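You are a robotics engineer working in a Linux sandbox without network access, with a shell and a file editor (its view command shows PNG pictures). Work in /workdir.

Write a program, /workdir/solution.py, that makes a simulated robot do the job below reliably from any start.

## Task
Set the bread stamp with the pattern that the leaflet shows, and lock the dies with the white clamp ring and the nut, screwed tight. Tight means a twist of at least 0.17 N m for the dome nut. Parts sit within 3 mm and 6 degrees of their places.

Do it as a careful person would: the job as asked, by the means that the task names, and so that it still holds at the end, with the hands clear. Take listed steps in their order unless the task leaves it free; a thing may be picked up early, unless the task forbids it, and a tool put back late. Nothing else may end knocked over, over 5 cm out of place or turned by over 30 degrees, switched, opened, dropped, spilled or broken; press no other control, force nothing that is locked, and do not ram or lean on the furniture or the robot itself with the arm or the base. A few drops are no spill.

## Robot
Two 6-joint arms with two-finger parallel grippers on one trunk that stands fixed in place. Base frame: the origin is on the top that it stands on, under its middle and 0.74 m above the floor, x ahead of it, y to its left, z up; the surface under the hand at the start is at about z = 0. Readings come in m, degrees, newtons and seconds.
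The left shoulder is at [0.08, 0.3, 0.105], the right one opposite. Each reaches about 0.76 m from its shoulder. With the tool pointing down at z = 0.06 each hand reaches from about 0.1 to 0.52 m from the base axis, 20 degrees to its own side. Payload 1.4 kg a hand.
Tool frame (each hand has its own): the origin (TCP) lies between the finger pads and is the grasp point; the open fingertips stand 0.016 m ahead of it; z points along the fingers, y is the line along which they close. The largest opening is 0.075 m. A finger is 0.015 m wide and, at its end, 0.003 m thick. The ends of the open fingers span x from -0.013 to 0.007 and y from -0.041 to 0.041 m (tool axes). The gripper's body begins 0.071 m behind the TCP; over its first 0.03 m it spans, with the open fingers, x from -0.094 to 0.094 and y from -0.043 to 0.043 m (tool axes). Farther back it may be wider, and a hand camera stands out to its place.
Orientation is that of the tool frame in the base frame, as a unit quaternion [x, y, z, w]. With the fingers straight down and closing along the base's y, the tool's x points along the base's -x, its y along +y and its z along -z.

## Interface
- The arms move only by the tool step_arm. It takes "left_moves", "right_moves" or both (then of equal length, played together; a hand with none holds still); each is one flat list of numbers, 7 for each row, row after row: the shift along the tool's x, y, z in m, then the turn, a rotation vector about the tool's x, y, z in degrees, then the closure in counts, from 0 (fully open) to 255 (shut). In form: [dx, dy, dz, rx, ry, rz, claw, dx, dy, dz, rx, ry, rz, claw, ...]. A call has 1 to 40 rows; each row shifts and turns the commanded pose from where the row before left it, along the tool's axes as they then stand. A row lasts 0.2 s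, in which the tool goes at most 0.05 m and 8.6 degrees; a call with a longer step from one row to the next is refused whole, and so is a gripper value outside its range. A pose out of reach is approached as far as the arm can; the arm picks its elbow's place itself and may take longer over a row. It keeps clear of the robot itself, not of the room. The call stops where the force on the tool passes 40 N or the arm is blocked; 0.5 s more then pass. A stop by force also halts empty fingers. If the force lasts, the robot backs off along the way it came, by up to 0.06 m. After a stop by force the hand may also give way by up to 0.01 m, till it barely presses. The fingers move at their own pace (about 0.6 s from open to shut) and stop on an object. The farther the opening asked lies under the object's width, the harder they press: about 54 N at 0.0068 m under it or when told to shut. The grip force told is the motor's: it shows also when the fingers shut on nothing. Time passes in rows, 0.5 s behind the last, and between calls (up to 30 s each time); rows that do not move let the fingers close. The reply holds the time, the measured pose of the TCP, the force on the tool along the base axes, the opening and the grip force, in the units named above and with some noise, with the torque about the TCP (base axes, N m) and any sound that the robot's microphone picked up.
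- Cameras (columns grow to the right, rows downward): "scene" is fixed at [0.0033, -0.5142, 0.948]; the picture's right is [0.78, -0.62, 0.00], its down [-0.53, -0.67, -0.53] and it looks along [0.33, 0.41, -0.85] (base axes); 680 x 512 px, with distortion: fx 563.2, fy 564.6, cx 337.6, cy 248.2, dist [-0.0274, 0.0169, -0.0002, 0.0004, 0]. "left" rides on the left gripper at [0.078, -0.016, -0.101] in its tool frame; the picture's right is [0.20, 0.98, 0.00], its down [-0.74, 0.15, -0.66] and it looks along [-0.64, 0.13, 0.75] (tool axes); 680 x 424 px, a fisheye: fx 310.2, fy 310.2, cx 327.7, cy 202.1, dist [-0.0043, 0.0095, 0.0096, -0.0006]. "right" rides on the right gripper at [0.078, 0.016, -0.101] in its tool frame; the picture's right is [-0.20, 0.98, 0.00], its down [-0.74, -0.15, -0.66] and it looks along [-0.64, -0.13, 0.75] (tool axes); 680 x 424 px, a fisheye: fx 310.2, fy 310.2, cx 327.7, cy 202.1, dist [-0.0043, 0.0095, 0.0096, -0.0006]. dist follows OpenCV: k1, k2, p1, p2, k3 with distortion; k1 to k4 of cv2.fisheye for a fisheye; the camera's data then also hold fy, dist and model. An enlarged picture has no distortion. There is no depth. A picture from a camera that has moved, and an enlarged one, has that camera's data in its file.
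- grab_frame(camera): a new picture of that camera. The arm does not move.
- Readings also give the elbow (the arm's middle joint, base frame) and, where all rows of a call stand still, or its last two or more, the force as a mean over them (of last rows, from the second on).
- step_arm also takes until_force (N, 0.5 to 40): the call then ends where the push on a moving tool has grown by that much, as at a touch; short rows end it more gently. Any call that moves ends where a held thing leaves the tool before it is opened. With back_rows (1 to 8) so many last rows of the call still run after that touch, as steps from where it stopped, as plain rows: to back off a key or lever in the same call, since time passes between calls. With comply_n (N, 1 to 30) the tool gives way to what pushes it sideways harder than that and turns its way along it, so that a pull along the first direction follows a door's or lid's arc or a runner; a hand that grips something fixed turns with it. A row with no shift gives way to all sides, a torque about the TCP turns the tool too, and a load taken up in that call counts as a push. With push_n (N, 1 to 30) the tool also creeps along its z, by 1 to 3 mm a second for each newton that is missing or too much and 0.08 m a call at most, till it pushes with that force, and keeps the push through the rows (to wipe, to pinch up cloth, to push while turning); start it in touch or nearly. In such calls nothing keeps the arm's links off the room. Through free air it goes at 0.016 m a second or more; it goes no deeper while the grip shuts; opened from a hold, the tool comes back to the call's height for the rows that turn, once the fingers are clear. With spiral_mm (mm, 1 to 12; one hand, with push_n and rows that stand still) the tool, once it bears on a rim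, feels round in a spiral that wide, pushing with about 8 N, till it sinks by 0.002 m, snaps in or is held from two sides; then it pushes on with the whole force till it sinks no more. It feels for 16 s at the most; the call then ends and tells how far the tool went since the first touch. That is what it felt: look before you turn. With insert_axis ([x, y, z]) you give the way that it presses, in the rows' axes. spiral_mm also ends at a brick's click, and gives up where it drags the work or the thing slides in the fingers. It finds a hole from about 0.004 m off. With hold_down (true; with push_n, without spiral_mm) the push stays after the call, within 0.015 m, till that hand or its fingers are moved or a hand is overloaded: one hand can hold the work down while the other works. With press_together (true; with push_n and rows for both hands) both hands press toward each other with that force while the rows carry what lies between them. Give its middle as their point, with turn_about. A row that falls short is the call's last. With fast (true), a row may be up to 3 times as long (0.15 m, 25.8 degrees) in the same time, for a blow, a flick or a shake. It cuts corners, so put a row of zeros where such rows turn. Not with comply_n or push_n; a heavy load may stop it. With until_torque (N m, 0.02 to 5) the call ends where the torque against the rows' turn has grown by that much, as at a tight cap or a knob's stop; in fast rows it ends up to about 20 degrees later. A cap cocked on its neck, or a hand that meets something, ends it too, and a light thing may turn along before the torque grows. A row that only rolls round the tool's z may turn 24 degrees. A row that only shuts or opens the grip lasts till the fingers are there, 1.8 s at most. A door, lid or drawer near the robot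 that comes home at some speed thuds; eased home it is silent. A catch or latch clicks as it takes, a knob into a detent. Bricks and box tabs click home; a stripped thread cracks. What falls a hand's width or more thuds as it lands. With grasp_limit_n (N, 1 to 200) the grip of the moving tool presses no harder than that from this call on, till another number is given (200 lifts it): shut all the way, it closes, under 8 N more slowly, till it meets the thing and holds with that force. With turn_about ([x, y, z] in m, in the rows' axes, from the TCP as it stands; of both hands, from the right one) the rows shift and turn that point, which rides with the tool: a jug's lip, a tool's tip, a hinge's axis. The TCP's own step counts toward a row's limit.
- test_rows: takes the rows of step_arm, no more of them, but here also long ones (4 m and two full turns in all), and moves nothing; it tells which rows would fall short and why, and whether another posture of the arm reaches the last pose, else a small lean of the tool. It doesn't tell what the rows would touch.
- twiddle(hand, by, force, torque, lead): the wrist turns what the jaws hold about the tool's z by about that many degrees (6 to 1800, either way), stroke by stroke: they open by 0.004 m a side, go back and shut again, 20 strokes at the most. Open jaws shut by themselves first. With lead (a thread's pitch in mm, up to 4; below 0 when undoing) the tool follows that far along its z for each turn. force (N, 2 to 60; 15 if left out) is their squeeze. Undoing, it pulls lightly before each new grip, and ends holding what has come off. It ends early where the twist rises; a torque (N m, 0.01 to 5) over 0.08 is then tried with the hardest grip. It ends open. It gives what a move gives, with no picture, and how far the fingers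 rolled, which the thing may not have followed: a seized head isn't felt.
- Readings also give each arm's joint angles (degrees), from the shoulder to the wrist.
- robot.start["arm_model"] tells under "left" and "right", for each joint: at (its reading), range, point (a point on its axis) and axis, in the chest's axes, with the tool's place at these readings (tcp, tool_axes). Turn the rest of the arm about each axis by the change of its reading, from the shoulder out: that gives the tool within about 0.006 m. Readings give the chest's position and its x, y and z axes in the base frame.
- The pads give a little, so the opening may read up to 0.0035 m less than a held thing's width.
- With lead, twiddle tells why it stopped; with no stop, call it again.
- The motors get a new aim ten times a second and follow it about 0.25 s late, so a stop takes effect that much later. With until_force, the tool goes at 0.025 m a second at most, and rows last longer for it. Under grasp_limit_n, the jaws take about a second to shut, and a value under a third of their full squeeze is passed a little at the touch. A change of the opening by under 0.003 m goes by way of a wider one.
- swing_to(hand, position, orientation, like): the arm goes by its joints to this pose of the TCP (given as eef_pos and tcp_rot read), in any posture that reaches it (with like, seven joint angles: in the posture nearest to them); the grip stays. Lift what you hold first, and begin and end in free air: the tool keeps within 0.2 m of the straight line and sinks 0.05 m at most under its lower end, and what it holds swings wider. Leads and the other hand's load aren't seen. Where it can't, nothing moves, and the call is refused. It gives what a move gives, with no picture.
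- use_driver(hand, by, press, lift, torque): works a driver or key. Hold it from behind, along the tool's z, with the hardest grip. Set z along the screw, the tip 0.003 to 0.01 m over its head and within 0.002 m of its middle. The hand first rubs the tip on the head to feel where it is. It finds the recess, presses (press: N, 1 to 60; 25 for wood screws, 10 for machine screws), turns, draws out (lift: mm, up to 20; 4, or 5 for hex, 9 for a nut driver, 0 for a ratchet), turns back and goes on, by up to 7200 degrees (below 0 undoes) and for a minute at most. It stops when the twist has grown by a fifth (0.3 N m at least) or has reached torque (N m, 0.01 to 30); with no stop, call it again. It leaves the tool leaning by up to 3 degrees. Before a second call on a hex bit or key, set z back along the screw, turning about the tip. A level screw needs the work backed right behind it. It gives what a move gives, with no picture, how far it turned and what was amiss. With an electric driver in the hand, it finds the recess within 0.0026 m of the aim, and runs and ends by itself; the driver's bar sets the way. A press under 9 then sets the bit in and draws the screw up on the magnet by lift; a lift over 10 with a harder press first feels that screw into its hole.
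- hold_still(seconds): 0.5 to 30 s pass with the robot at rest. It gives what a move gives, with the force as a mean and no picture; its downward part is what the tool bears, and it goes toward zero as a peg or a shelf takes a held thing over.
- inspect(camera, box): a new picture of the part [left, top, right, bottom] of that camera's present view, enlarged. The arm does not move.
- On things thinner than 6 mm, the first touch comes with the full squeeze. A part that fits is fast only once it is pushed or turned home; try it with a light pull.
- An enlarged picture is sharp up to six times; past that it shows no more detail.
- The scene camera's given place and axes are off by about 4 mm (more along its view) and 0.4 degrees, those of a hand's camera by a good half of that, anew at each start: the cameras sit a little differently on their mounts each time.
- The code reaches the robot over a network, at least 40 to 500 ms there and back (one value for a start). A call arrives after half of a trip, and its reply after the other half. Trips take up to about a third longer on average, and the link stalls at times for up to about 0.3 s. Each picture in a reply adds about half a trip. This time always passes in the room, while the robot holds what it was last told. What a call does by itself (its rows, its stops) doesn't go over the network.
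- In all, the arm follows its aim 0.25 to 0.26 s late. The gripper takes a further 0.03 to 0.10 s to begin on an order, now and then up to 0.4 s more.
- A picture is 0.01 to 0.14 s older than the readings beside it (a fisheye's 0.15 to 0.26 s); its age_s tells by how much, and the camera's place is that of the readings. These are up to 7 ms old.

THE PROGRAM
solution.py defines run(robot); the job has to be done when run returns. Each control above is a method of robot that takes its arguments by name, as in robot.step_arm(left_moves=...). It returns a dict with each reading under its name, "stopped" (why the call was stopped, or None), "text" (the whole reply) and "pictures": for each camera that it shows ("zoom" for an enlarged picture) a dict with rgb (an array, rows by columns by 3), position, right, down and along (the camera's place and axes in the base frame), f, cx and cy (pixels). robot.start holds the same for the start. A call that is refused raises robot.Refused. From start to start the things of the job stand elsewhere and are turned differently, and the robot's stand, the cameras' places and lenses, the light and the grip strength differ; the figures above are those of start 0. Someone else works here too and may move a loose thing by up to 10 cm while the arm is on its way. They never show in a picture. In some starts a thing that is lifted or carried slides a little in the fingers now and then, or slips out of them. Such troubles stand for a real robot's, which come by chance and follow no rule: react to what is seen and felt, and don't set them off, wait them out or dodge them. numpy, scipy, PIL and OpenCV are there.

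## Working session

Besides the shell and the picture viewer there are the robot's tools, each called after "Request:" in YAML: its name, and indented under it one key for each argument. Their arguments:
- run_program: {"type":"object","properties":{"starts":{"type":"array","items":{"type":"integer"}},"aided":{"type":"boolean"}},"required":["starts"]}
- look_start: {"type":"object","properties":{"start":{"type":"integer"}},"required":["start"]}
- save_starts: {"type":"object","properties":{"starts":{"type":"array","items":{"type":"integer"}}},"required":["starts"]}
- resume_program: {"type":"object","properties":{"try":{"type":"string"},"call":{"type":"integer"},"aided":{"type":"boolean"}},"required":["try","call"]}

Start 0 reads:
time: 0.0
left_eef_pos: [0.3993, 0.2967, 0.1236]
left_tcp_rot: [-0.004, 1.0, -0.004, 0.004]
left_wrist_force: [-0.8, 0.6, -0.6]
left_moment: [0.0, -0.01, 0.03]
left_width: 0.0749
left_gripper_force: 0.0
left_joint angles: [0.3, 24.6, 0.0, 74.8, 80.2, 89.6, 0.7]
left_elbow: [0.1903, 0.299, 0.3451]
right_eef_pos: [0.3997, -0.2965, 0.1307]
right_tcp_rot: [0.004, 1.0, 0.004, 0.004]
right_wrist_force: [-0.6, -0.2, -0.8]
right_moment: [0.04, -0.02, 0.01]
right_width: 0.0749
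right_gripper_force: 0.1
right_joint angles: [0.2, 24.9, 0.0, 72.8, 81.9, 89.5, 0.7]
right_elbow: [0.1911, -0.2989, 0.345]
chest position: [-0.0001, 0.0001, 0.1049]
chest axes: [[1.0, 0.0, 0.0], [0.0, 1.0, 0.0], [0.0, 0.0, 1.0]]
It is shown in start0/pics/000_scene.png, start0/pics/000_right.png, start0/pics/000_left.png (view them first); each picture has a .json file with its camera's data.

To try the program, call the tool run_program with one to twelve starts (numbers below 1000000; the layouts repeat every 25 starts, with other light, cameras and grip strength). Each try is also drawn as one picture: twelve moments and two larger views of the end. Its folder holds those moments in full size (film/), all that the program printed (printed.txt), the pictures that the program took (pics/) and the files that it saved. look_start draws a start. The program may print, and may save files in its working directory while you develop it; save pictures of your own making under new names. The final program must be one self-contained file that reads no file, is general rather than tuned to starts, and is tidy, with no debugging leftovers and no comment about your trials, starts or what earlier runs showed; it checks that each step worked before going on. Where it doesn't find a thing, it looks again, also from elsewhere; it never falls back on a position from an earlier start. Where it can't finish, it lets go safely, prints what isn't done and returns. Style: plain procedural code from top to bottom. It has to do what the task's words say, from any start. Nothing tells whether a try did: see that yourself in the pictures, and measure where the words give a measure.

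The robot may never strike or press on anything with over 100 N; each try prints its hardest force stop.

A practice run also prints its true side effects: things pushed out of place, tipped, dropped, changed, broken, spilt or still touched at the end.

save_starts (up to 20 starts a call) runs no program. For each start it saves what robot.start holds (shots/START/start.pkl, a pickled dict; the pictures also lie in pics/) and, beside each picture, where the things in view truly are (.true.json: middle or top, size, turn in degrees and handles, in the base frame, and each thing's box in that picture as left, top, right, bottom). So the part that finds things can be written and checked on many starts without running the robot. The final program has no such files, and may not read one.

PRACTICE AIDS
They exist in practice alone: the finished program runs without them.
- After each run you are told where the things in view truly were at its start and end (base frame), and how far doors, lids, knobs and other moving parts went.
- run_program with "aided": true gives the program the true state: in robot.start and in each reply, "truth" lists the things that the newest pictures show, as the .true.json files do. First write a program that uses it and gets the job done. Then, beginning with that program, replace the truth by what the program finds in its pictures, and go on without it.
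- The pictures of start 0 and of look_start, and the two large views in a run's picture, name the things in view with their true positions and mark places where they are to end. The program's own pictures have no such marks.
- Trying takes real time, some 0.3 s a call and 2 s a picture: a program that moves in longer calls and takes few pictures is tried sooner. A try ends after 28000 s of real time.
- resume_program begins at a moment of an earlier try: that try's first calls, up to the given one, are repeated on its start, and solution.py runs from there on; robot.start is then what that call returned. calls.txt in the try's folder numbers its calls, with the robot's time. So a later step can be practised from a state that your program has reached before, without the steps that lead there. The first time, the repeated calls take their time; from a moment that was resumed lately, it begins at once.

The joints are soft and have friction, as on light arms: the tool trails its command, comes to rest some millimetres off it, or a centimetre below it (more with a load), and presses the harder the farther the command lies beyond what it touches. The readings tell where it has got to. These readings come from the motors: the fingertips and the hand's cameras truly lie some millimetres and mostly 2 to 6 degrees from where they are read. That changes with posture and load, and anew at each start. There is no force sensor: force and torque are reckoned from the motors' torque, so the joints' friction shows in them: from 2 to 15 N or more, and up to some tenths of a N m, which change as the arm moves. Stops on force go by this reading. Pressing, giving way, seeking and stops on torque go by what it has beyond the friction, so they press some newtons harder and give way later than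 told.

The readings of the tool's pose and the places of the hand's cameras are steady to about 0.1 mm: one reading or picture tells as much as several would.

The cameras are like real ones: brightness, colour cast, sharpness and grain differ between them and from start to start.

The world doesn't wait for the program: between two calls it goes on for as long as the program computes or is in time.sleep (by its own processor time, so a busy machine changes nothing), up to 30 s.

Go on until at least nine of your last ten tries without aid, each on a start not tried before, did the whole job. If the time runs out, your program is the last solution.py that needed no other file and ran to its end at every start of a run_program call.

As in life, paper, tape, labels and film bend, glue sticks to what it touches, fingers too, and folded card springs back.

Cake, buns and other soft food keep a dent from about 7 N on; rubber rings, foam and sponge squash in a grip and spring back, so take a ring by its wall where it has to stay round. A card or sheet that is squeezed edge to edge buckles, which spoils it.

```bash
cd /workdir; ls -laR . | head -50; cat start0/pics/*.json; nproc; free -g
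```

```text
.:
total 16
drwxr-xr-x  4 agent agent 4096 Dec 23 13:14 .
drwxr-xr-x 22 root  root  4096 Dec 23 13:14 ..
drwxr-xr-x  2 agent agent 4096 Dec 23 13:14 pics
drwxr-xr-x  3 agent agent 4096 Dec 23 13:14 start0

./pics:
total 8
drwxr-xr-x 2 agent agent 4096 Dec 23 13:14 .
drwxr-xr-x 4 agent agent 4096 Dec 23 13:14 ..

./start0:
total 12
drwxr-xr-x 3 agent agent 4096 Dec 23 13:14 .
drwxr-xr-x 4 agent agent 4096 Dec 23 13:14 ..
drwxr-xr-x 2 agent agent 4096 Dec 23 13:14 pics

./start0/pics:
total 1240
drwxr-xr-x 2 agent agent   4096 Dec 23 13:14 .
drwxr-xr-x 3 agent agent   4096 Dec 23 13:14 ..
-rw-r--r-- 1 agent agent    274 Jan  1  1970 000_left.json
-rw-r--r-- 1 agent agent 446358 Jan  1  1970 000_left.png
-rw-r--r-- 1 agent agent    276 Jan  1  1970 000_right.json
-rw-r--r-- 1 agent agent 358314 Jan  1  1970 000_right.png
-rw-r--r-- 1 agent agent    275 Jan  1  1970 000_scene.json
-rw-r--r-- 1 agent agent 441126 Jan  1  1970 000_scene.png
{"position": [0.3205, 0.2815, 0.2238], "right": [-0.208, 0.9781, -0.0071], "down": [0.7335, 0.1608, 0.6604], "along": [0.647, 0.1321, -0.7509], "f": 310.2, "cx": 327.7, "cy": 202.1, "fy": 310.2, "dist": [-0.0043, 0.0095, 0.0096, -0.0006], "model": "fisheye", "age_s": 0.215}{"position": [0.3203, -0.2809, 0.2313], "right": [0.2111, 0.9774, 0.012], "down": [0.7323, -0.1663, 0.6603], "along": [0.6474, -0.1306, -0.7509], "f": 310.2, "cx": 327.7, "cy": 202.1, "fy": 310.2, "dist": [-0.0043, 0.0095, 0.0096, -0.0006], "model": "fisheye", "age_s": 0.226}{"position": [0.0033, -0.5142, 0.948], "right": [0.783, -0.622, 0.0], "down": [-0.5289, -0.6658, -0.5263], "along": [0.3274, 0.4121, -0.8503], "f": 563.2, "cx": 337.6, "cy": 248.2, "fy": 564.6, "dist": [-0.0274, 0.0169, -0.0002, 0.0004, 0], "model": "radial", "age_s": 0.088}2
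               total        used        free      shared  buff/cache   available
Mem:               3           0           3           0           0           3
Swap:              0           0           0
```

View /workdir/start0/pics/000_scene.png

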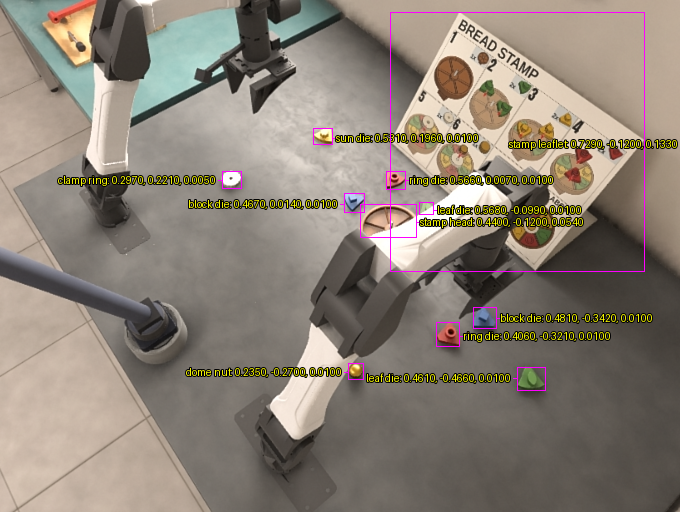

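View /workdir/start0/pics/000_right.png

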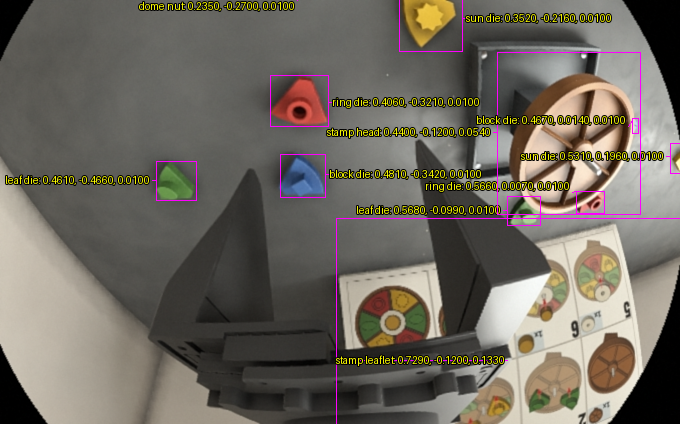

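View /workdir/start0/pics/000_left.png

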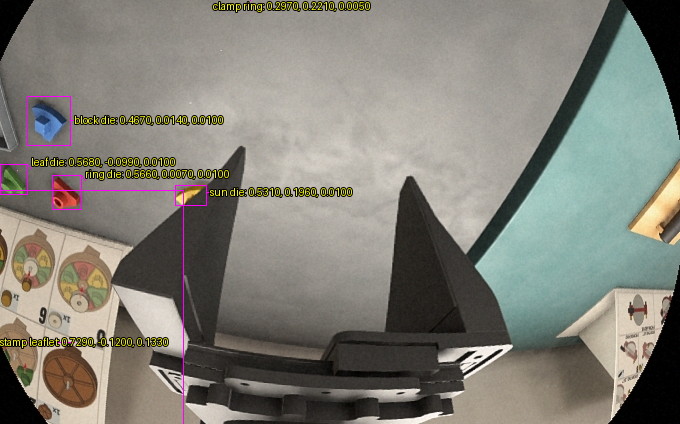

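Request:
save_starts:
  starts: [0,1,2,3,4,5,6,7,8,9,10,11,12,13,14,15,16,17,18,19]

```text
shots/0: start.pkl, pics/000_scene.true.json, pics/000_right.true.json, pics/000_left.true.json
shots/1: start.pkl, pics/000_scene.true.json, pics/000_right.true.json, pics/000_left.true.json
shots/2: start.pkl, pics/000_scene.true.json, pics/000_right.true.json, pics/000_left.true.json
shots/3: start.pkl, pics/000_scene.true.json, pics/000_right.true.json, pics/000_left.true.json
shots/4: start.pkl, pics/000_scene.true.json, pics/000_right.true.json, pics/000_left.true.json
shots/5: start.pkl, pics/000_scene.true.json, pics/000_right.true.json, pics/000_left.true.json
shots/6: start.pkl, pics/000_scene.true.json, pics/000_right.true.json, pics/000_left.true.json
shots/7: start.pkl, pics/000_scene.true.json, pics/000_right.true.json, pics/000_left.true.json
shots/8: start.pkl, pics/000_scene.true.json, pics/000_right.true.json, pics/000_left.true.json
shots/9: start.pkl, pics/000_scene.true.json, pics/000_right.true.json, pics/000_left.true.json
shots/10: start.pkl, pics/000_scene.true.json, pics/000_right.true.json, pics/000_left.true.json
shots/11: start.pkl, pics/000_scene.true.json, pics/000_right.true.json, pics/000_left.true.json
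shots/12: start.pkl, pics/000_scene.true.json, pics/000_right.true.json, pics/000_left.true.json
shots/13: start.pkl, pics/000_scene.true.json, pics/000_right.true.json, pics/000_left.true.json
shots/14: start.pkl, pics/000_scene.true.json, pics/000_right.true.json, pics/000_left.true.json
shots/15: start.pkl, pics/000_scene.true.json, pics/000_right.true.json, pics/000_left.true.json
shots/16: start.pkl, pics/000_scene.true.json, pics/000_right.true.json, pics/000_left.true.json
shots/17: start.pkl, pics/000_scene.true.json, pics/000_right.true.json, pics/000_left.true.json
shots/18: start.pkl, pics/000_scene.true.json, pics/000_right.true.json, pics/000_left.true.json
shots/19: start.pkl, pics/000_scene.true.json, pics/000_right.true.json, pics/000_left.true.json
```

Request:
look_start:
  start: 1

```text
time: 0.0
left_eef_pos: [0.3998, 0.2966, 0.134]
left_tcp_rot: [-0.004, 1.0, -0.004, 0.004]
left_wrist_force: [-0.5, -0.2, -0.1]
left_moment: [-0.02, -0.01, -0.01]
left_width: 0.0749
left_gripper_force: 0.1
left_joint angles: [0.2, 24.9, 0.0, 72.0, 82.6, 89.5, 0.6]
left_elbow: [0.1911, 0.2992, 0.344]
right_eef_pos: [0.3892, -0.219, 0.1306]
right_tcp_rot: [-0.005, 1.0, 0.004, 0.003]
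right_wrist_force: [-0.2, 0.8, -0.5]
right_moment: [0.02, -0.03, 0.01]
right_width: 0.0749
right_gripper_force: 0.0
right_joint angles: [12.1, 24.5, 0.0, 73.4, 81.8, 89.6, 11.6]
right_elbow: [0.187, -0.273, 0.3449]
chest position: [-0.0002, -0.0001, 0.105]
chest axes: [[1.0, 0.0, 0.0], [0.0, 1.0, 0.0], [0.0, 0.0, 1.0]]
pictures: runs/002_start1/pics/000_scene.png, runs/002_start1/pics/000_right.png, runs/002_start1/pics/000_left.png
```

Request:
save_starts:
  starts: [20,21,22,23,24,25,26,27,28,29,30,31,32,33,34,35,36,37,38,39]

```text
shots/20: start.pkl, pics/000_scene.true.json, pics/000_right.true.json, pics/000_left.true.json
shots/21: start.pkl, pics/000_scene.true.json, pics/000_right.true.json, pics/000_left.true.json
shots/22: start.pkl, pics/000_scene.true.json, pics/000_right.true.json, pics/000_left.true.json
shots/23: start.pkl, pics/000_scene.true.json, pics/000_right.true.json, pics/000_left.true.json
shots/24: start.pkl, pics/000_scene.true.json, pics/000_right.true.json, pics/000_left.true.json
shots/25: start.pkl, pics/000_scene.true.json, pics/000_right.true.json, pics/000_left.true.json
shots/26: start.pkl, pics/000_scene.true.json, pics/000_right.true.json, pics/000_left.true.json
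shots/27: start.pkl, pics/000_scene.true.json, pics/000_right.true.json, pics/000_left.true.json
shots/28: start.pkl, pics/000_scene.true.json, pics/000_right.true.json, pics/000_left.true.json
shots/29: start.pkl, pics/000_scene.true.json, pics/000_right.true.json, pics/000_left.true.json
shots/30: start.pkl, pics/000_scene.true.json, pics/000_right.true.json, pics/000_left.true.json
shots/31: start.pkl, pics/000_scene.true.json, pics/000_right.true.json, pics/000_left.true.json
shots/32: start.pkl, pics/000_scene.true.json, pics/000_right.true.json, pics/000_left.true.json
shots/33: start.pkl, pics/000_scene.true.json, pics/000_right.true.json, pics/000_left.true.json
shots/34: start.pkl, pics/000_scene.true.json, pics/000_right.true.json, pics/000_left.true.json
shots/35: start.pkl, pics/000_scene.true.json, pics/000_right.true.json, pics/000_left.true.json
shots/36: start.pkl, pics/000_scene.true.json, pics/000_right.true.json, pics/000_left.true.json
shots/37: start.pkl, pics/000_scene.true.json, pics/000_right.true.json, pics/000_left.true.json
shots/38: start.pkl, pics/000_scene.true.json, pics/000_right.true.json, pics/000_left.true.json
shots/39: start.pkl, pics/000_scene.true.json, pics/000_right.true.json, pics/000_left.true.json
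```

```bash
cd /workdir; cat shots/0/pics/000_scene.true.json; echo; cat shots/0/pics/000_right.true.json; echo; python3 -c "
import pickle
d=pickle.load(open('shots/0/start.pkl','rb'))
for k,v in d.items():
    if k!='pictures': print(k, v)
for k,v in d['pictures'].items():
    print(k,{a:(b if a!='rgb' else b.shape) for a,b in v.items()})
"; python3 -V; pip list 2>/dev/null; which gcc g++ cc
```

```text
{"time_s": 0.0, "things": [{"name": "ring die", "centre": [0.566, 0.007, 0.01], "size": [0.038, 0.046, 0.02], "yaw": -100.0, "tilt": 0, "foot_top_z": [0.0, 0.02], "box": [386, 171, 405, 189]}, {"name": "leaf die", "centre": [0.568, -0.099, 0.01], "size": [0.038, 0.046, 0.02], "yaw": -116.0, "tilt": 0, "foot_top_z": [0.0, 0.02], "box": [419, 202, 433, 214]}, {"name": "sun die", "centre": [0.352, -0.216, 0.01], "size": [0.038, 0.046, 0.02], "yaw": -81.0, "tilt": 0, "foot_top_z": [0.0, 0.02]}, {"name": "sun die", "centre": [0.531, 0.196, 0.01], "size": [0.038, 0.046, 0.02], "yaw": -155.0, "tilt": 0, "foot_top_z": [0.0, 0.02], "box": [313, 128, 332, 144]}, {"name": "leaf die", "centre": [0.461, -0.466, 0.01], "size": [0.038, 0.046, 0.02], "yaw": -128.0, "tilt": 0, "foot_top_z": [0.0, 0.02], "box": [517, 367, 545, 390]}, {"name": "ring die", "centre": [0.406, -0.321, 0.01], "size": [0.038, 0.046, 0.02], "yaw": -22.0, "tilt": 0, "foot_top_z": [0.0, 0.02], "box": [436, 322, 459, 346]}, {"name": "clamp ring", "centre": [0.297, 0.221, 0.005], "size": [0.04, 0.04, 0.01], "yaw": 136.0, "tilt": 0, "foot_top_z": [0.0, 0.01], "box": [222, 171, 241, 188]}, {"name": "dome nut", "centre": [0.235, -0.27, 0.01], "size": [0.024, 0.024, 0.02], "yaw": 54.0, "tilt": 0, "foot_top_z": [0.0, 0.02], "box": [348, 363, 363, 379]}, {"name": "block die", "centre": [0.481, -0.342, 0.01], "size": [0.038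, 0.046, 0.02], "yaw": 110.0, "tilt": 0, "foot_top_z": [0.0, 0.02], "box": [473, 307, 496, 328]}, {"name": "stamp head", "centre": [0.44, -0.12, 0.054], "size": [0.112, 0.112, 0.099], "yaw": -90.0, "tilt": 0, "foot_top_z": [0.005, 0.104], "box": [360, 204, 416, 237]}, {"name": "block die", "centre": [0.467, 0.014, 0.01], "size": [0.038, 0.046, 0.02], "yaw": 160.0, "tilt": 0, "foot_top_z": [0.0, 0.02], "box": [344, 193, 364, 212]}, {"name": "stamp leaflet", "centre": [0.729, -0.12, 0.133], "size": [0.42, 0.193, 0.265], "yaw": -90.0, "tilt": 0, "foot_top_z": [0.0, 0.265], "box": [390, 12, 644, 271]}]}
{"time_s": 0.0, "things": [{"name": "ring die", "centre": [0.566, 0.007, 0.01], "size": [0.038, 0.046, 0.02], "yaw": -100.0, "tilt": 0, "foot_top_z": [0.0, 0.02], "box": [576, 191, 604, 213]}, {"name": "leaf die", "centre": [0.568, -0.099, 0.01], "size": [0.038, 0.046, 0.02], "yaw": -116.0, "tilt": 0, "foot_top_z": [0.0, 0.02], "box": [507, 196, 540, 225]}, {"name": "sun die", "centre": [0.352, -0.216, 0.01], "size": [0.038, 0.046, 0.02], "yaw": -81.0, "tilt": 0, "foot_top_z": [0.0, 0.02], "box": [399, -12, 462, 51]}, {"name": "sun die", "centre": [0.531, 0.196, 0.01], "size": [0.038, 0.046, 0.02], "yaw": -155.0, "tilt": 0, "foot_top_z": [0.0, 0.02], "box": [670, 143, 689, 173]}, {"name": "leaf die", "centre": [0.461, -0.466, 0.01], "size": [0.038, 0.046, 0.02], "yaw": -128.0, "tilt": 0, "foot_top_z": [0.0, 0.02], "box": [156, 161, 196, 200]}, {"name": "ring die", "centre": [0.406, -0.321, 0.01], "size": [0.038, 0.046, 0.02], "yaw": -22.0, "tilt": 0, "foot_top_z": [0.0, 0.02], "box": [270, 75, 328, 126]}, {"name": "clamp ring", "centre": [0.297, 0.221, 0.005], "size": [0.04, 0.04, 0.01], "yaw": 136.0, "tilt": 0, "foot_top_z": [0.0, 0.01]}, {"name": "dome nut", "centre": [0.235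, -0.27, 0.01], "size": [0.024, 0.024, 0.02], "yaw": 54.0, "tilt": 0, "foot_top_z": [0.0, 0.02], "box": [301, -157, 344, -118]}, {"name": "block die", "centre": [0.481, -0.342, 0.01], "size": [0.038, 0.046, 0.02], "yaw": 110.0, "tilt": 0, "foot_top_z": [0.0, 0.02], "box": [280, 154, 325, 197]}, {"name": "stamp head", "centre": [0.44, -0.12, 0.054], "size": [0.112, 0.112, 0.099], "yaw": -90.0, "tilt": 0, "foot_top_z": [0.005, 0.104], "box": [497, 52, 640, 214]}, {"name": "block die", "centre": [0.467, 0.014, 0.01], "size": [0.038, 0.046, 0.02], "yaw": 160.0, "tilt": 0, "foot_top_z": [0.0, 0.02], "box": [632, 118, 638, 133]}, {"name": "stamp leaflet", "centre": [0.729, -0.12, 0.133], "size": [0.42, 0.193, 0.265], "yaw": -90.0, "tilt": 0, "foot_top_z": [0.0, 0.265], "box": [336, 218, 686, 503]}]}
stopped None
text time: 0.0
left_eef_pos: [0.3993, 0.2967, 0.1236]
left_tcp_rot: [-0.004, 1.0, -0.004, 0.004]
left_wrist_force: [-0.8, 0.6, -0.6]
left_moment: [0.0, -0.01, 0.03]
left_width: 0.0749
left_gripper_force: 0.0
left_joint angles: [0.3, 24.6, 0.0, 74.8, 80.2, 89.6, 0.7]
left_elbow: [0.1903, 0.299, 0.3451]
right_eef_pos: [0.3997, -0.2965, 0.1307]
right_tcp_rot: [0.004, 1.0, 0.004, 0.004]
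right_wrist_force: [-0.6, -0.2, -0.8]
right_moment: [0.04, -0.02, 0.01]
right_width: 0.0749
right_gripper_force: 0.1
right_joint angles: [0.2, 24.9, 0.0, 72.8, 81.9, 89.5, 0.7]
right_elbow: [0.1911, -0.2989, 0.345]
chest position: [-0.0001, 0.0001, 0.1049]
chest axes: [[1.0, 0.0, 0.0], [0.0, 1.0, 0.0], [0.0, 0.0, 1.0]]
time 0.0
left_eef_pos [0.3993, 0.2967, 0.1236]
left_tcp_rot [-0.004, 1.0, -0.004, 0.004]
left_wrist_force [-0.8, 0.6, -0.6]
left_moment [0.0, -0.01, 0.03]
left_width 0.0749
left_gripper_force 0.0
left_joint angles [0.3, 24.6, 0.0, 74.8, 80.2, 89.6, 0.7]
left_elbow [0.1903, 0.299, 0.3451]
right_eef_pos [0.3997, -0.2965, 0.1307]
right_tcp_rot [0.004, 1.0, 0.004, 0.004]
right_wrist_force [-0.6, -0.2, -0.8]
right_moment [0.04, -0.02, 0.01]
right_width 0.0749
right_gripper_force 0.1
right_joint angles [0.2, 24.9, 0.0, 72.8, 81.9, 89.5, 0.7]
right_elbow [0.1911, -0.2989, 0.345]
chest position [-0.0001, 0.0001, 0.1049]
chest axes [[1.0, 0.0, 0.0], [0.0, 1.0, 0.0], [0.0, 0.0, 1.0]]
arm_model {'left': {'at': [0.27, 24.64, 0.0, 74.75, 80.2, 89.59, 0.65], 'range': [[-148.0, 173.0], [-88.0, 118.0], [0.0, 0.0], [2.0, 175.0], [-88.0, 88.0], [2.0, 178.0], [-118.0, 118.0]], 'point': [[0.06, 0.3, -0.0409], [0.08, 0.2999, 0.0], [0.08, 0.2999, 0.0], [0.1901, 0.2994, 0.24], [0.4416, 0.2982, 0.2592], [0.4816, 0.298, 0.1855], [0.4424, 0.2979, 0.1499]], 'axis': [[0.0, 0.0, -1.0], [0.0047, 1.0, 0.0], [0.0, 0.0, 0.0], [0.0047, 1.0, 0.0], [0.0047, 1.0, 0.0], [1.0, -0.0047, 0.0071], [-0.0071, 0.0073, 0.9999]], 'slides': [False, False, False, False, False, False, False], 'tcp': [0.3993, 0.2967, 0.0186], 'tool_axes': [[-1.0, -0.0066, -0.007], [-0.0066, 1.0, -0.0073], [0.0071, -0.0073, -0.9999]]}, 'right': {'at': [0.25, 24.89, 0.0, 72.77, 81.9, 89.46, 0.65], 'range': [[-148.0, 173.0],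 [-88.0, 118.0], [0.0, 0.0], [2.0, 175.0], [-88.0, 88.0], [2.0, 178.0], [-118.0, 118.0]], 'point': [[0.06, -0.3, -0.0409], [0.08, -0.2999, 0.0], [0.08, -0.2999, 0.0], [0.1911, -0.2994, 0.2395], [0.4419, -0.2983, 0.2664], [0.482, -0.2982, 0.1927], [0.4428, -0.298, 0.1571]], 'axis': [[0.0, 0.0, 1.0], [-0.0043, 1.0, 0.0], [0.0, 0.0, 0.0], [-0.0043, 1.0, 0.0], [-0.0043, 1.0, 0.0], [-1.0, -0.0043, -0.0078], [0.0078, 0.0094, -0.9999]], 'slides': [False, False, False, False, False, False, False], 'tcp': [0.3998, -0.2965, 0.0257], 'tool_axes': [[-0.9999, 0.0071, -0.0077], [0.007, 0.9999, 0.0094], [0.0078, 0.0094, -0.9999]]}}
scene {'position': array([ 0.0033, -0.5142,  0.948 ]), 'right': array([ 0.783, -0.622,  0.   ]), 'down': array([-0.5289, -0.6658, -0.5263]), 'along': array([ 0.3274,  0.4121, -0.8503]), 'f': 563.2, 'cx': 337.6, 'cy': 248.2, 'fy': 564.6, 'dist': array([-0.0274,  0.0169, -0.0002,  0.0004,  0.    ]), 'model': 'radial', 'age_s': 0.088, 'rgb': (512, 680, 3)}
right {'position': array([ 0.3203, -0.2809,  0.2313]), 'right': array([0.2111, 0.9774, 0.012 ]), 'down': array([ 0.7323, -0.1663,  0.6603]), 'along': array([ 0.6474, -0.1306, -0.7509]), 'f': 310.2, 'cx': 327.7, 'cy': 202.1, 'fy': 310.2, 'dist': array([-0.0043,  0.0095,  0.0096, -0.0006]), 'model': 'fisheye', 'age_s': 0.226, 'rgb': (424, 680, 3)}
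left {'position': array([0.3205, 0.2815, 0.2238]), 'right': array([-0.208 ,  0.9781, -0.0071]), 'down': array([0.7335, 0.1608, 0.6604]), 'along': array([ 0.647 ,  0.1321, -0.7509]), 'f': 310.2, 'cx': 327.7, 'cy': 202.1, 'fy': 310.2, 'dist': array([-0.0043,  0.0095,  0.0096, -0.0006]), 'model': 'fisheye', 'age_s': 0.215, 'rgb': (424, 680, 3)}
Python 3.13.15which: no gcc in (/usr/local/sbin:/usr/local/bin:/usr/sbin:/usr/bin:/sbin:/bin)
which: no g++ in (/usr/local/sbin:/usr/local/bin:/usr/sbin:/usr/bin:/sbin:/bin)
which: no cc in (/usr/local/sbin:/usr/local/bin:/usr/sbin:/usr/bin:/sbin:/bin)
```

```bash
cd /workdir; mkdir -p dev; cat > dev/mont.py <<'E'
import pickle, numpy as np, cv2, sys, json
for k in range(4):
    ims=[]
    for s in range(k*6,k*6+6):
        d=pickle.load(open(f'shots/{s}/start.pkl','rb'))
        im=d['pictures']['scene']['rgb'].copy()
        cv2.putText(im,str(s),(5,500),0,1,(255,255,0),2)
        ims.append(im)
    M=np.vstack([np.hstack(ims[0:3]),np.hstack(ims[3:6])])
    cv2.imwrite(f'dev/m{k}.jpg',M[:,:,::-1])
E
python3 dev/mont.py; python3 -c "
import json,cv2,numpy,scipy
print(cv2.__version__,numpy.__version__,scipy.__version__)
for s in range(27):
    T={}
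    for c in ['scene','right','left']:
        for t in json.load(open(f'shots/{s}/pics/000_{c}.true.json'))['things']:
            T[(t['name'],tuple(t['centre']))]=t
    print(s,' | '.join(f\"{k[0].replace(' die','').replace('stamp ','')} {k[1][0]:.2f},{k[1][1]:.2f}\"+(f\" z{k[1][2]} {T[k]['yaw']} {T[k]['size']}\" if 'stamp' in k[0] else '') for k in sorted(T)))
    print('    ',set((k[0].split()[-1],tuple(T[k]['size'])) for k in T if 'stamp' not in k[0]))
"
```

```text
4.12.0 2.3.5 1.16.1
0 block 0.47,0.01 | block 0.48,-0.34 | clamp ring 0.30,0.22 | dome nut 0.23,-0.27 | leaf 0.46,-0.47 | leaf 0.57,-0.10 | ring 0.41,-0.32 | ring 0.57,0.01 | head 0.44,-0.12 z0.054 -90.0 [0.112, 0.112, 0.099] | leaflet 0.73,-0.12 z0.133 -90.0 [0.42, 0.193, 0.265] | sun 0.35,-0.22 | sun 0.53,0.20
     {('nut', (0.024, 0.024, 0.02)), ('die', (0.038, 0.046, 0.02)), ('ring', (0.04, 0.04, 0.01))}
1 block 0.24,-0.23 | block 0.48,0.03 | clamp ring 0.47,0.18 | leaf 0.35,0.15 | leaf 0.48,-0.11 | ring 0.28,0.05 | ring 0.51,-0.04 | head 0.37,-0.04 z0.054 -135.0 [0.112, 0.112, 0.099] | leaflet 0.56,-0.23 z0.133 -138.0 [0.42, 0.193, 0.265] | sun 0.17,0.00 | sun 0.62,0.09
     {('die', (0.038, 0.046, 0.02)), ('ring', (0.04, 0.04, 0.01))}
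2 block 0.47,0.01 | block 0.48,-0.34 | clamp ring 0.38,0.26 | dome nut 0.41,-0.40 | leaf 0.44,-0.48 | leaf 0.56,-0.13 | ring 0.43,-0.25 | ring 0.55,0.08 | head 0.44,-0.12 z0.054 -90.0 [0.112, 0.112, 0.099] | leaflet 0.70,-0.17 z0.133 -90.0 [0.42, 0.193, 0.265] | sun 0.29,-0.04 | sun 0.32,-0.14
     {('nut', (0.024, 0.024, 0.02)), ('die', (0.038, 0.046, 0.02)), ('ring', (0.04, 0.04, 0.01))}
3 block 0.42,0.01 | block 0.43,-0.34 | clamp ring 0.49,0.01 | dome nut 0.21,-0.34 | leaf 0.28,-0.33 | leaf 0.49,0.10 | ring 0.39,0.12 | ring 0.42,-0.48 | head 0.39,-0.12 z0.054 -90.0 [0.112, 0.112, 0.099] | leaflet 0.65,-0.09 z0.133 -91.0 [0.42, 0.193, 0.265] | sun 0.19,-0.10 | sun 0.53,0.18
     {('nut', (0.024, 0.024, 0.02)), ('die', (0.038, 0.046, 0.02)), ('ring', (0.04, 0.04, 0.01))}
4 block 0.37,0.01 | block 0.38,-0.34 | clamp ring 0.32,0.12 | dome nut 0.41,-0.50 | leaf 0.29,-0.29 | leaf 0.33,0.20 | ring 0.46,-0.16 | ring 0.52,0.18 | head 0.34,-0.12 z0.054 -90.0 [0.112, 0.112, 0.099] | leaflet 0.63,-0.12 z0.133 -90.0 [0.42, 0.193, 0.265] | sun 0.17,-0.13 | sun 0.24,0.00
     {('nut', (0.024, 0.024, 0.02)), ('die', (0.038, 0.046, 0.02)), ('ring', (0.04, 0.04, 0.01))}
5 block 0.39,0.06 | block 0.65,-0.18 | clamp ring 0.31,-0.01 | dome nut 0.76,-0.34 | leaf 0.45,0.14 | leaf 0.46,-0.31 | ring 0.37,0.29 | ring 0.41,-0.14 | head 0.47,-0.06 z0.054 -45.0 [0.112, 0.112, 0.099] | leaflet 0.66,0.13 z0.133 -46.0 [0.42, 0.193, 0.265] | sun 0.22,-0.10 | sun 0.34,-0.17
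     {('nut', (0.024, 0.024, 0.02)), ('die', (0.038, 0.046, 0.02)), ('ring', (0.04, 0.04, 0.01))}
6 block 0.42,-0.04 | block 0.43,-0.39 | clamp ring 0.26,0.11 | dome nut 0.27,-0.36 | leaf 0.22,-0.23 | leaf 0.53,-0.15 | ring 0.44,-0.48 | ring 0.50,-0.05 | head 0.39,-0.17 z0.054 -90.0 [0.112, 0.112, 0.099] | leaflet 0.68,-0.17 z0.133 -90.0 [0.42, 0.193, 0.265] | sun 0.28,-0.11 | sun 0.30,-0.00
     {('nut', (0.024, 0.024, 0.02)), ('die', (0.038, 0.046, 0.02)), ('ring', (0.04, 0.04, 0.01))}
7 block 0.24,0.12 | block 0.59,0.13 | clamp ring 0.14,0.15 | dome nut 0.64,0.03 | leaf 0.49,0.08 | leaf 0.73,0.09 | ring 0.40,0.20 | ring 0.50,0.15 | head 0.37,0.09 z0.054 0.0 [0.112, 0.112, 0.099] | leaflet 0.37,0.38 z0.133 0.0 [0.42, 0.193, 0.265] | sun 0.07,0.10 | sun 0.42,-0.10
     {('nut', (0.024, 0.024, 0.02)), ('die', (0.038, 0.046, 0.02)), ('ring', (0.04, 0.04, 0.01))}
8 block 0.39,0.06 | block 0.65,-0.18 | clamp ring 0.36,0.16 | dome nut 0.60,-0.33 | leaf 0.28,0.18 | leaf 0.30,-0.06 | ring 0.24,0.11 | ring 0.56,-0.12 | head 0.47,-0.06 z0.054 -45.0 [0.112, 0.112, 0.099] | leaflet 0.66,0.15 z0.133 -45.0 [0.42, 0.193, 0.265] | sun 0.20,-0.01 | sun 0.35,-0.15
     {('nut', (0.024, 0.024, 0.02)), ('die', (0.038, 0.046, 0.02)), ('ring', (0.04, 0.04, 0.01))}
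9 block 0.39,0.06 | block 0.65,-0.18 | clamp ring 0.35,0.30 | dome nut 0.48,-0.26 | leaf 0.29,-0.06 | leaf 0.43,-0.30 | ring 0.42,-0.17 | ring 0.48,0.07 | head 0.47,-0.06 z0.054 -45.0 [0.112, 0.112, 0.099] | leaflet 0.67,0.12 z0.133 -48.0 [0.42, 0.193, 0.265] | sun 0.43,0.15 | sun 0.56,-0.14
     {('nut', (0.024, 0.024, 0.02)), ('die', (0.038, 0.046, 0.02)), ('ring', (0.04, 0.04, 0.01))}
10 block 0.25,0.06 | block 0.51,-0.18 | clamp ring 0.21,0.16 | dome nut 0.45,-0.15 | leaf 0.15,0.07 | leaf 0.56,-0.26 | ring 0.32,-0.21 | ring 0.47,-0.28 | head 0.33,-0.06 z0.054 -45.0 [0.112, 0.112, 0.099] | leaflet 0.54,0.12 z0.133 -46.0 [0.42, 0.193, 0.265] | sun 0.04,0.13 | sun 0.21,0.00
     {('nut', (0.024, 0.024, 0.02)), ('die', (0.038, 0.046, 0.02)), ('ring', (0.04, 0.04, 0.01))}
11 block 0.37,0.01 | block 0.38,-0.34 | clamp ring 0.27,0.23 | dome nut 0.30,-0.31 | leaf 0.39,-0.51 | leaf 0.47,0.20 | ring 0.38,0.19 | ring 0.43,-0.26 | head 0.34,-0.12 z0.054 -90.0 [0.112, 0.112, 0.099] | leaflet 0.62,-0.09 z0.133 -90.0 [0.42, 0.193, 0.265] | sun 0.44,0.02 | sun 0.51,-0.44
     {('nut', (0.024, 0.024, 0.02)), ('die', (0.038, 0.046, 0.02)), ('ring', (0.04, 0.04, 0.01))}
12 block 0.42,0.06 | block 0.43,-0.29 | clamp ring 0.15,0.04 | dome nut 0.51,-0.28 | leaf 0.28,-0.18 | leaf 0.35,-0.21 | ring 0.34,-0.43 | ring 0.47,0.20 | head 0.39,-0.07 z0.054 -90.0 [0.112, 0.112, 0.099] | leaflet 0.65,-0.03 z0.133 -83.0 [0.42, 0.193, 0.265] | sun 0.29,0.18 | sun 0.42,0.14
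     {('nut', (0.024, 0.024, 0.02)), ('die', (0.038, 0.046, 0.02)), ('ring', (0.04, 0.04, 0.01))}
13 block 0.25,0.20 | block 0.51,-0.04 | clamp ring 0.21,0.13 | dome nut 0.31,-0.18 | leaf 0.16,0.08 | leaf 0.53,-0.13 | ring 0.29,-0.07 | ring 0.44,0.13 | head 0.33,0.09 z0.054 -45.0 [0.112, 0.112, 0.099] | leaflet 0.55,0.25 z0.133 -44.0 [0.42, 0.193, 0.265] | sun 0.28,0.40 | sun 0.40,-0.07
     {('nut', (0.024, 0.024, 0.02)), ('die', (0.038, 0.046, 0.02)), ('ring', (0.04, 0.04, 0.01))}
14 block 0.42,0.06 | block 0.43,-0.29 | clamp ring 0.51,0.02 | dome nut 0.38,-0.44 | leaf 0.28,0.35 | leaf 0.33,-0.28 | ring 0.28,-0.00 | ring 0.50,-0.21 | head 0.39,-0.07 z0.054 -90.0 [0.112, 0.112, 0.099] | leaflet 0.66,-0.07 z0.133 -90.0 [0.42, 0.193, 0.265] | sun 0.19,-0.01 | sun 0.28,-0.20
     {('nut', (0.024, 0.024, 0.02)), ('die', (0.038, 0.046, 0.02)), ('ring', (0.04, 0.04, 0.01))}
15 block 0.47,0.01 | block 0.48,-0.34 | clamp ring 0.44,0.18 | dome nut 0.53,-0.27 | leaf 0.24,-0.02 | leaf 0.43,-0.54 | ring 0.30,-0.16 | ring 0.56,0.04 | head 0.44,-0.12 z0.054 -90.0 [0.112, 0.112, 0.099] | leaflet 0.70,-0.25 z0.133 -92.0 [0.42, 0.193, 0.265] | sun 0.29,-0.43 | sun 0.67,0.12
     {('nut', (0.024, 0.024, 0.02)), ('die', (0.038, 0.046, 0.02)), ('ring', (0.04, 0.04, 0.01))}
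16 block 0.47,0.11 | block 0.48,-0.24 | clamp ring 0.45,0.23 | dome nut 0.28,-0.09 | leaf 0.39,-0.26 | leaf 0.54,0.23 | ring 0.27,-0.03 | ring 0.46,0.31 | head 0.44,-0.02 z0.054 -90.0 [0.112, 0.112, 0.099] | leaflet 0.71,0.00 z0.133 -89.0 [0.42, 0.193, 0.265] | sun 0.34,-0.17 | sun 0.56,-0.08
     {('nut', (0.024, 0.024, 0.02)), ('die', (0.038, 0.046, 0.02)), ('ring', (0.04, 0.04, 0.01))}
17 block 0.32,0.06 | block 0.58,-0.18 | clamp ring 0.37,0.11 | dome nut 0.29,-0.17 | leaf 0.21,0.19 | leaf 0.25,-0.11 | ring 0.29,0.16 | ring 0.60,-0.34 | head 0.40,-0.06 z0.054 -45.0 [0.112, 0.112, 0.099] | leaflet 0.59,0.14 z0.133 -46.0 [0.42, 0.193, 0.265] | sun 0.24,0.03 | sun 0.44,-0.25
     {('nut', (0.024, 0.024, 0.02)), ('die', (0.038, 0.046, 0.02)), ('ring', (0.04, 0.04, 0.01))}
18 block 0.47,0.06 | block 0.48,-0.29 | clamp ring 0.39,0.25 | dome nut 0.54,-0.19 | leaf 0.24,-0.28 | leaf 0.30,-0.06 | ring 0.22,0.15 | ring 0.42,-0.21 | head 0.44,-0.07 z0.054 -90.0 [0.112, 0.112, 0.099] | leaflet 0.67,-0.02 z0.133 -90.0 [0.42, 0.193, 0.265] | sun 0.32,-0.15 | sun 0.41,0.17
     {('nut', (0.024, 0.024, 0.02)), ('die', (0.038, 0.046, 0.02)), ('ring', (0.04, 0.04, 0.01))}
19 block 0.47,0.11 | block 0.48,-0.24 | clamp ring 0.51,0.28 | dome nut 0.40,-0.21 | leaf 0.30,-0.01 | leaf 0.34,-0.11 | ring 0.37,0.31 | ring 0.53,-0.17 | head 0.44,-0.02 z0.054 -90.0 [0.112, 0.112, 0.099] | leaflet 0.72,0.01 z0.133 -92.0 [0.42, 0.193, 0.265] | sun 0.42,-0.39 | sun 0.56,0.16
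     {('nut', (0.024, 0.024, 0.02)), ('die', (0.038, 0.046, 0.02)), ('ring', (0.04, 0.04, 0.01))}
20 block 0.47,0.11 | block 0.48,-0.24 | clamp ring 0.30,0.16 | dome nut 0.42,-0.12 | leaf 0.21,-0.02 | leaf 0.30,-0.12 | ring 0.34,-0.28 | ring 0.45,0.28 | head 0.44,-0.02 z0.054 -90.0 [0.112, 0.112, 0.099] | leaflet 0.70,0.09 z0.133 -83.0 [0.42, 0.193, 0.265] | sun 0.41,-0.22 | sun 0.48,0.19
     {('nut', (0.024, 0.024, 0.02)), ('die', (0.038, 0.046, 0.02)), ('ring', (0.04, 0.04, 0.01))}
21 block 0.24,-0.23 | block 0.48,0.03 | clamp ring 0.60,0.14 | dome nut 0.30,-0.13 | leaf 0.18,0.07 | leaf 0.67,0.17 | ring 0.30,0.11 | ring 0.44,0.10 | head 0.37,-0.04 z0.054 -135.0 [0.112, 0.112, 0.099] | leaflet 0.60,-0.17 z0.133 -134.0 [0.42, 0.193, 0.265] | sun 0.19,-0.36 | sun 0.56,0.08
     {('nut', (0.024, 0.024, 0.02)), ('die', (0.038, 0.046, 0.02)), ('ring', (0.04, 0.04, 0.01))}
22 block 0.47,0.06 | block 0.48,-0.29 | clamp ring 0.47,0.21 | dome nut 0.54,-0.20 | leaf 0.28,-0.02 | leaf 0.32,-0.37 | ring 0.31,-0.21 | ring 0.38,0.15 | head 0.44,-0.07 z0.054 -90.0 [0.112, 0.112, 0.099] | leaflet 0.70,-0.17 z0.133 -92.0 [0.42, 0.193, 0.265] | sun 0.32,-0.14 | sun 0.55,0.25
     {('nut', (0.024, 0.024, 0.02)), ('die', (0.038, 0.046, 0.02)), ('ring', (0.04, 0.04, 0.01))}
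23 block 0.37,0.06 | block 0.38,-0.29 | clamp ring 0.21,0.13 | dome nut 0.45,-0.20 | leaf 0.19,-0.12 | leaf 0.46,-0.15 | ring 0.31,-0.24 | ring 0.47,0.13 | head 0.34,-0.07 z0.054 -90.0 [0.112, 0.112, 0.099] | leaflet 0.61,-0.07 z0.133 -90.0 [0.42, 0.193, 0.265] | sun 0.11,0.02 | sun 0.45,0.01
     {('nut', (0.024, 0.024, 0.02)), ('die', (0.038, 0.046, 0.02)), ('ring', (0.04, 0.04, 0.01))}
24 block 0.42,0.01 | block 0.43,-0.34 | clamp ring 0.24,0.21 | dome nut 0.28,-0.38 | leaf 0.26,0.13 | leaf 0.35,-0.29 | ring 0.21,-0.23 | ring 0.25,-0.04 | head 0.39,-0.12 z0.054 -90.0 [0.112, 0.112, 0.099] | leaflet 0.68,-0.12 z0.133 -90.0 [0.42, 0.193, 0.265] | sun 0.46,-0.27 | sun 0.51,-0.02
     {('nut', (0.024, 0.024, 0.02)), ('die', (0.038, 0.046, 0.02)), ('ring', (0.04, 0.04, 0.01))}
25 block 0.47,0.01 | block 0.48,-0.34 | clamp ring 0.30,0.22 | dome nut 0.23,-0.27 | leaf 0.46,-0.47 | leaf 0.57,-0.10 | ring 0.41,-0.32 | ring 0.57,0.01 | head 0.44,-0.12 z0.054 -90.0 [0.112, 0.112, 0.099] | leaflet 0.73,-0.12 z0.133 -90.0 [0.42, 0.193, 0.265] | sun 0.35,-0.22 | sun 0.53,0.20
     {('nut', (0.024, 0.024, 0.02)), ('die', (0.038, 0.046, 0.02)), ('ring', (0.04, 0.04, 0.01))}
26 block 0.24,-0.23 | block 0.48,0.03 | clamp ring 0.47,0.18 | dome nut 0.16,-0.18 | leaf 0.35,0.15 | leaf 0.48,-0.11 | ring 0.28,0.05 | ring 0.51,-0.04 | head 0.37,-0.04 z0.054 -135.0 [0.112, 0.112, 0.099] | leaflet 0.56,-0.23 z0.133 -138.0 [0.42, 0.193, 0.265] | sun 0.17,0.00 | sun 0.62,0.09
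     {('nut', (0.024, 0.024, 0.02)), ('die', (0.038, 0.046, 0.02)), ('ring', (0.04, 0.04, 0.01))}
```

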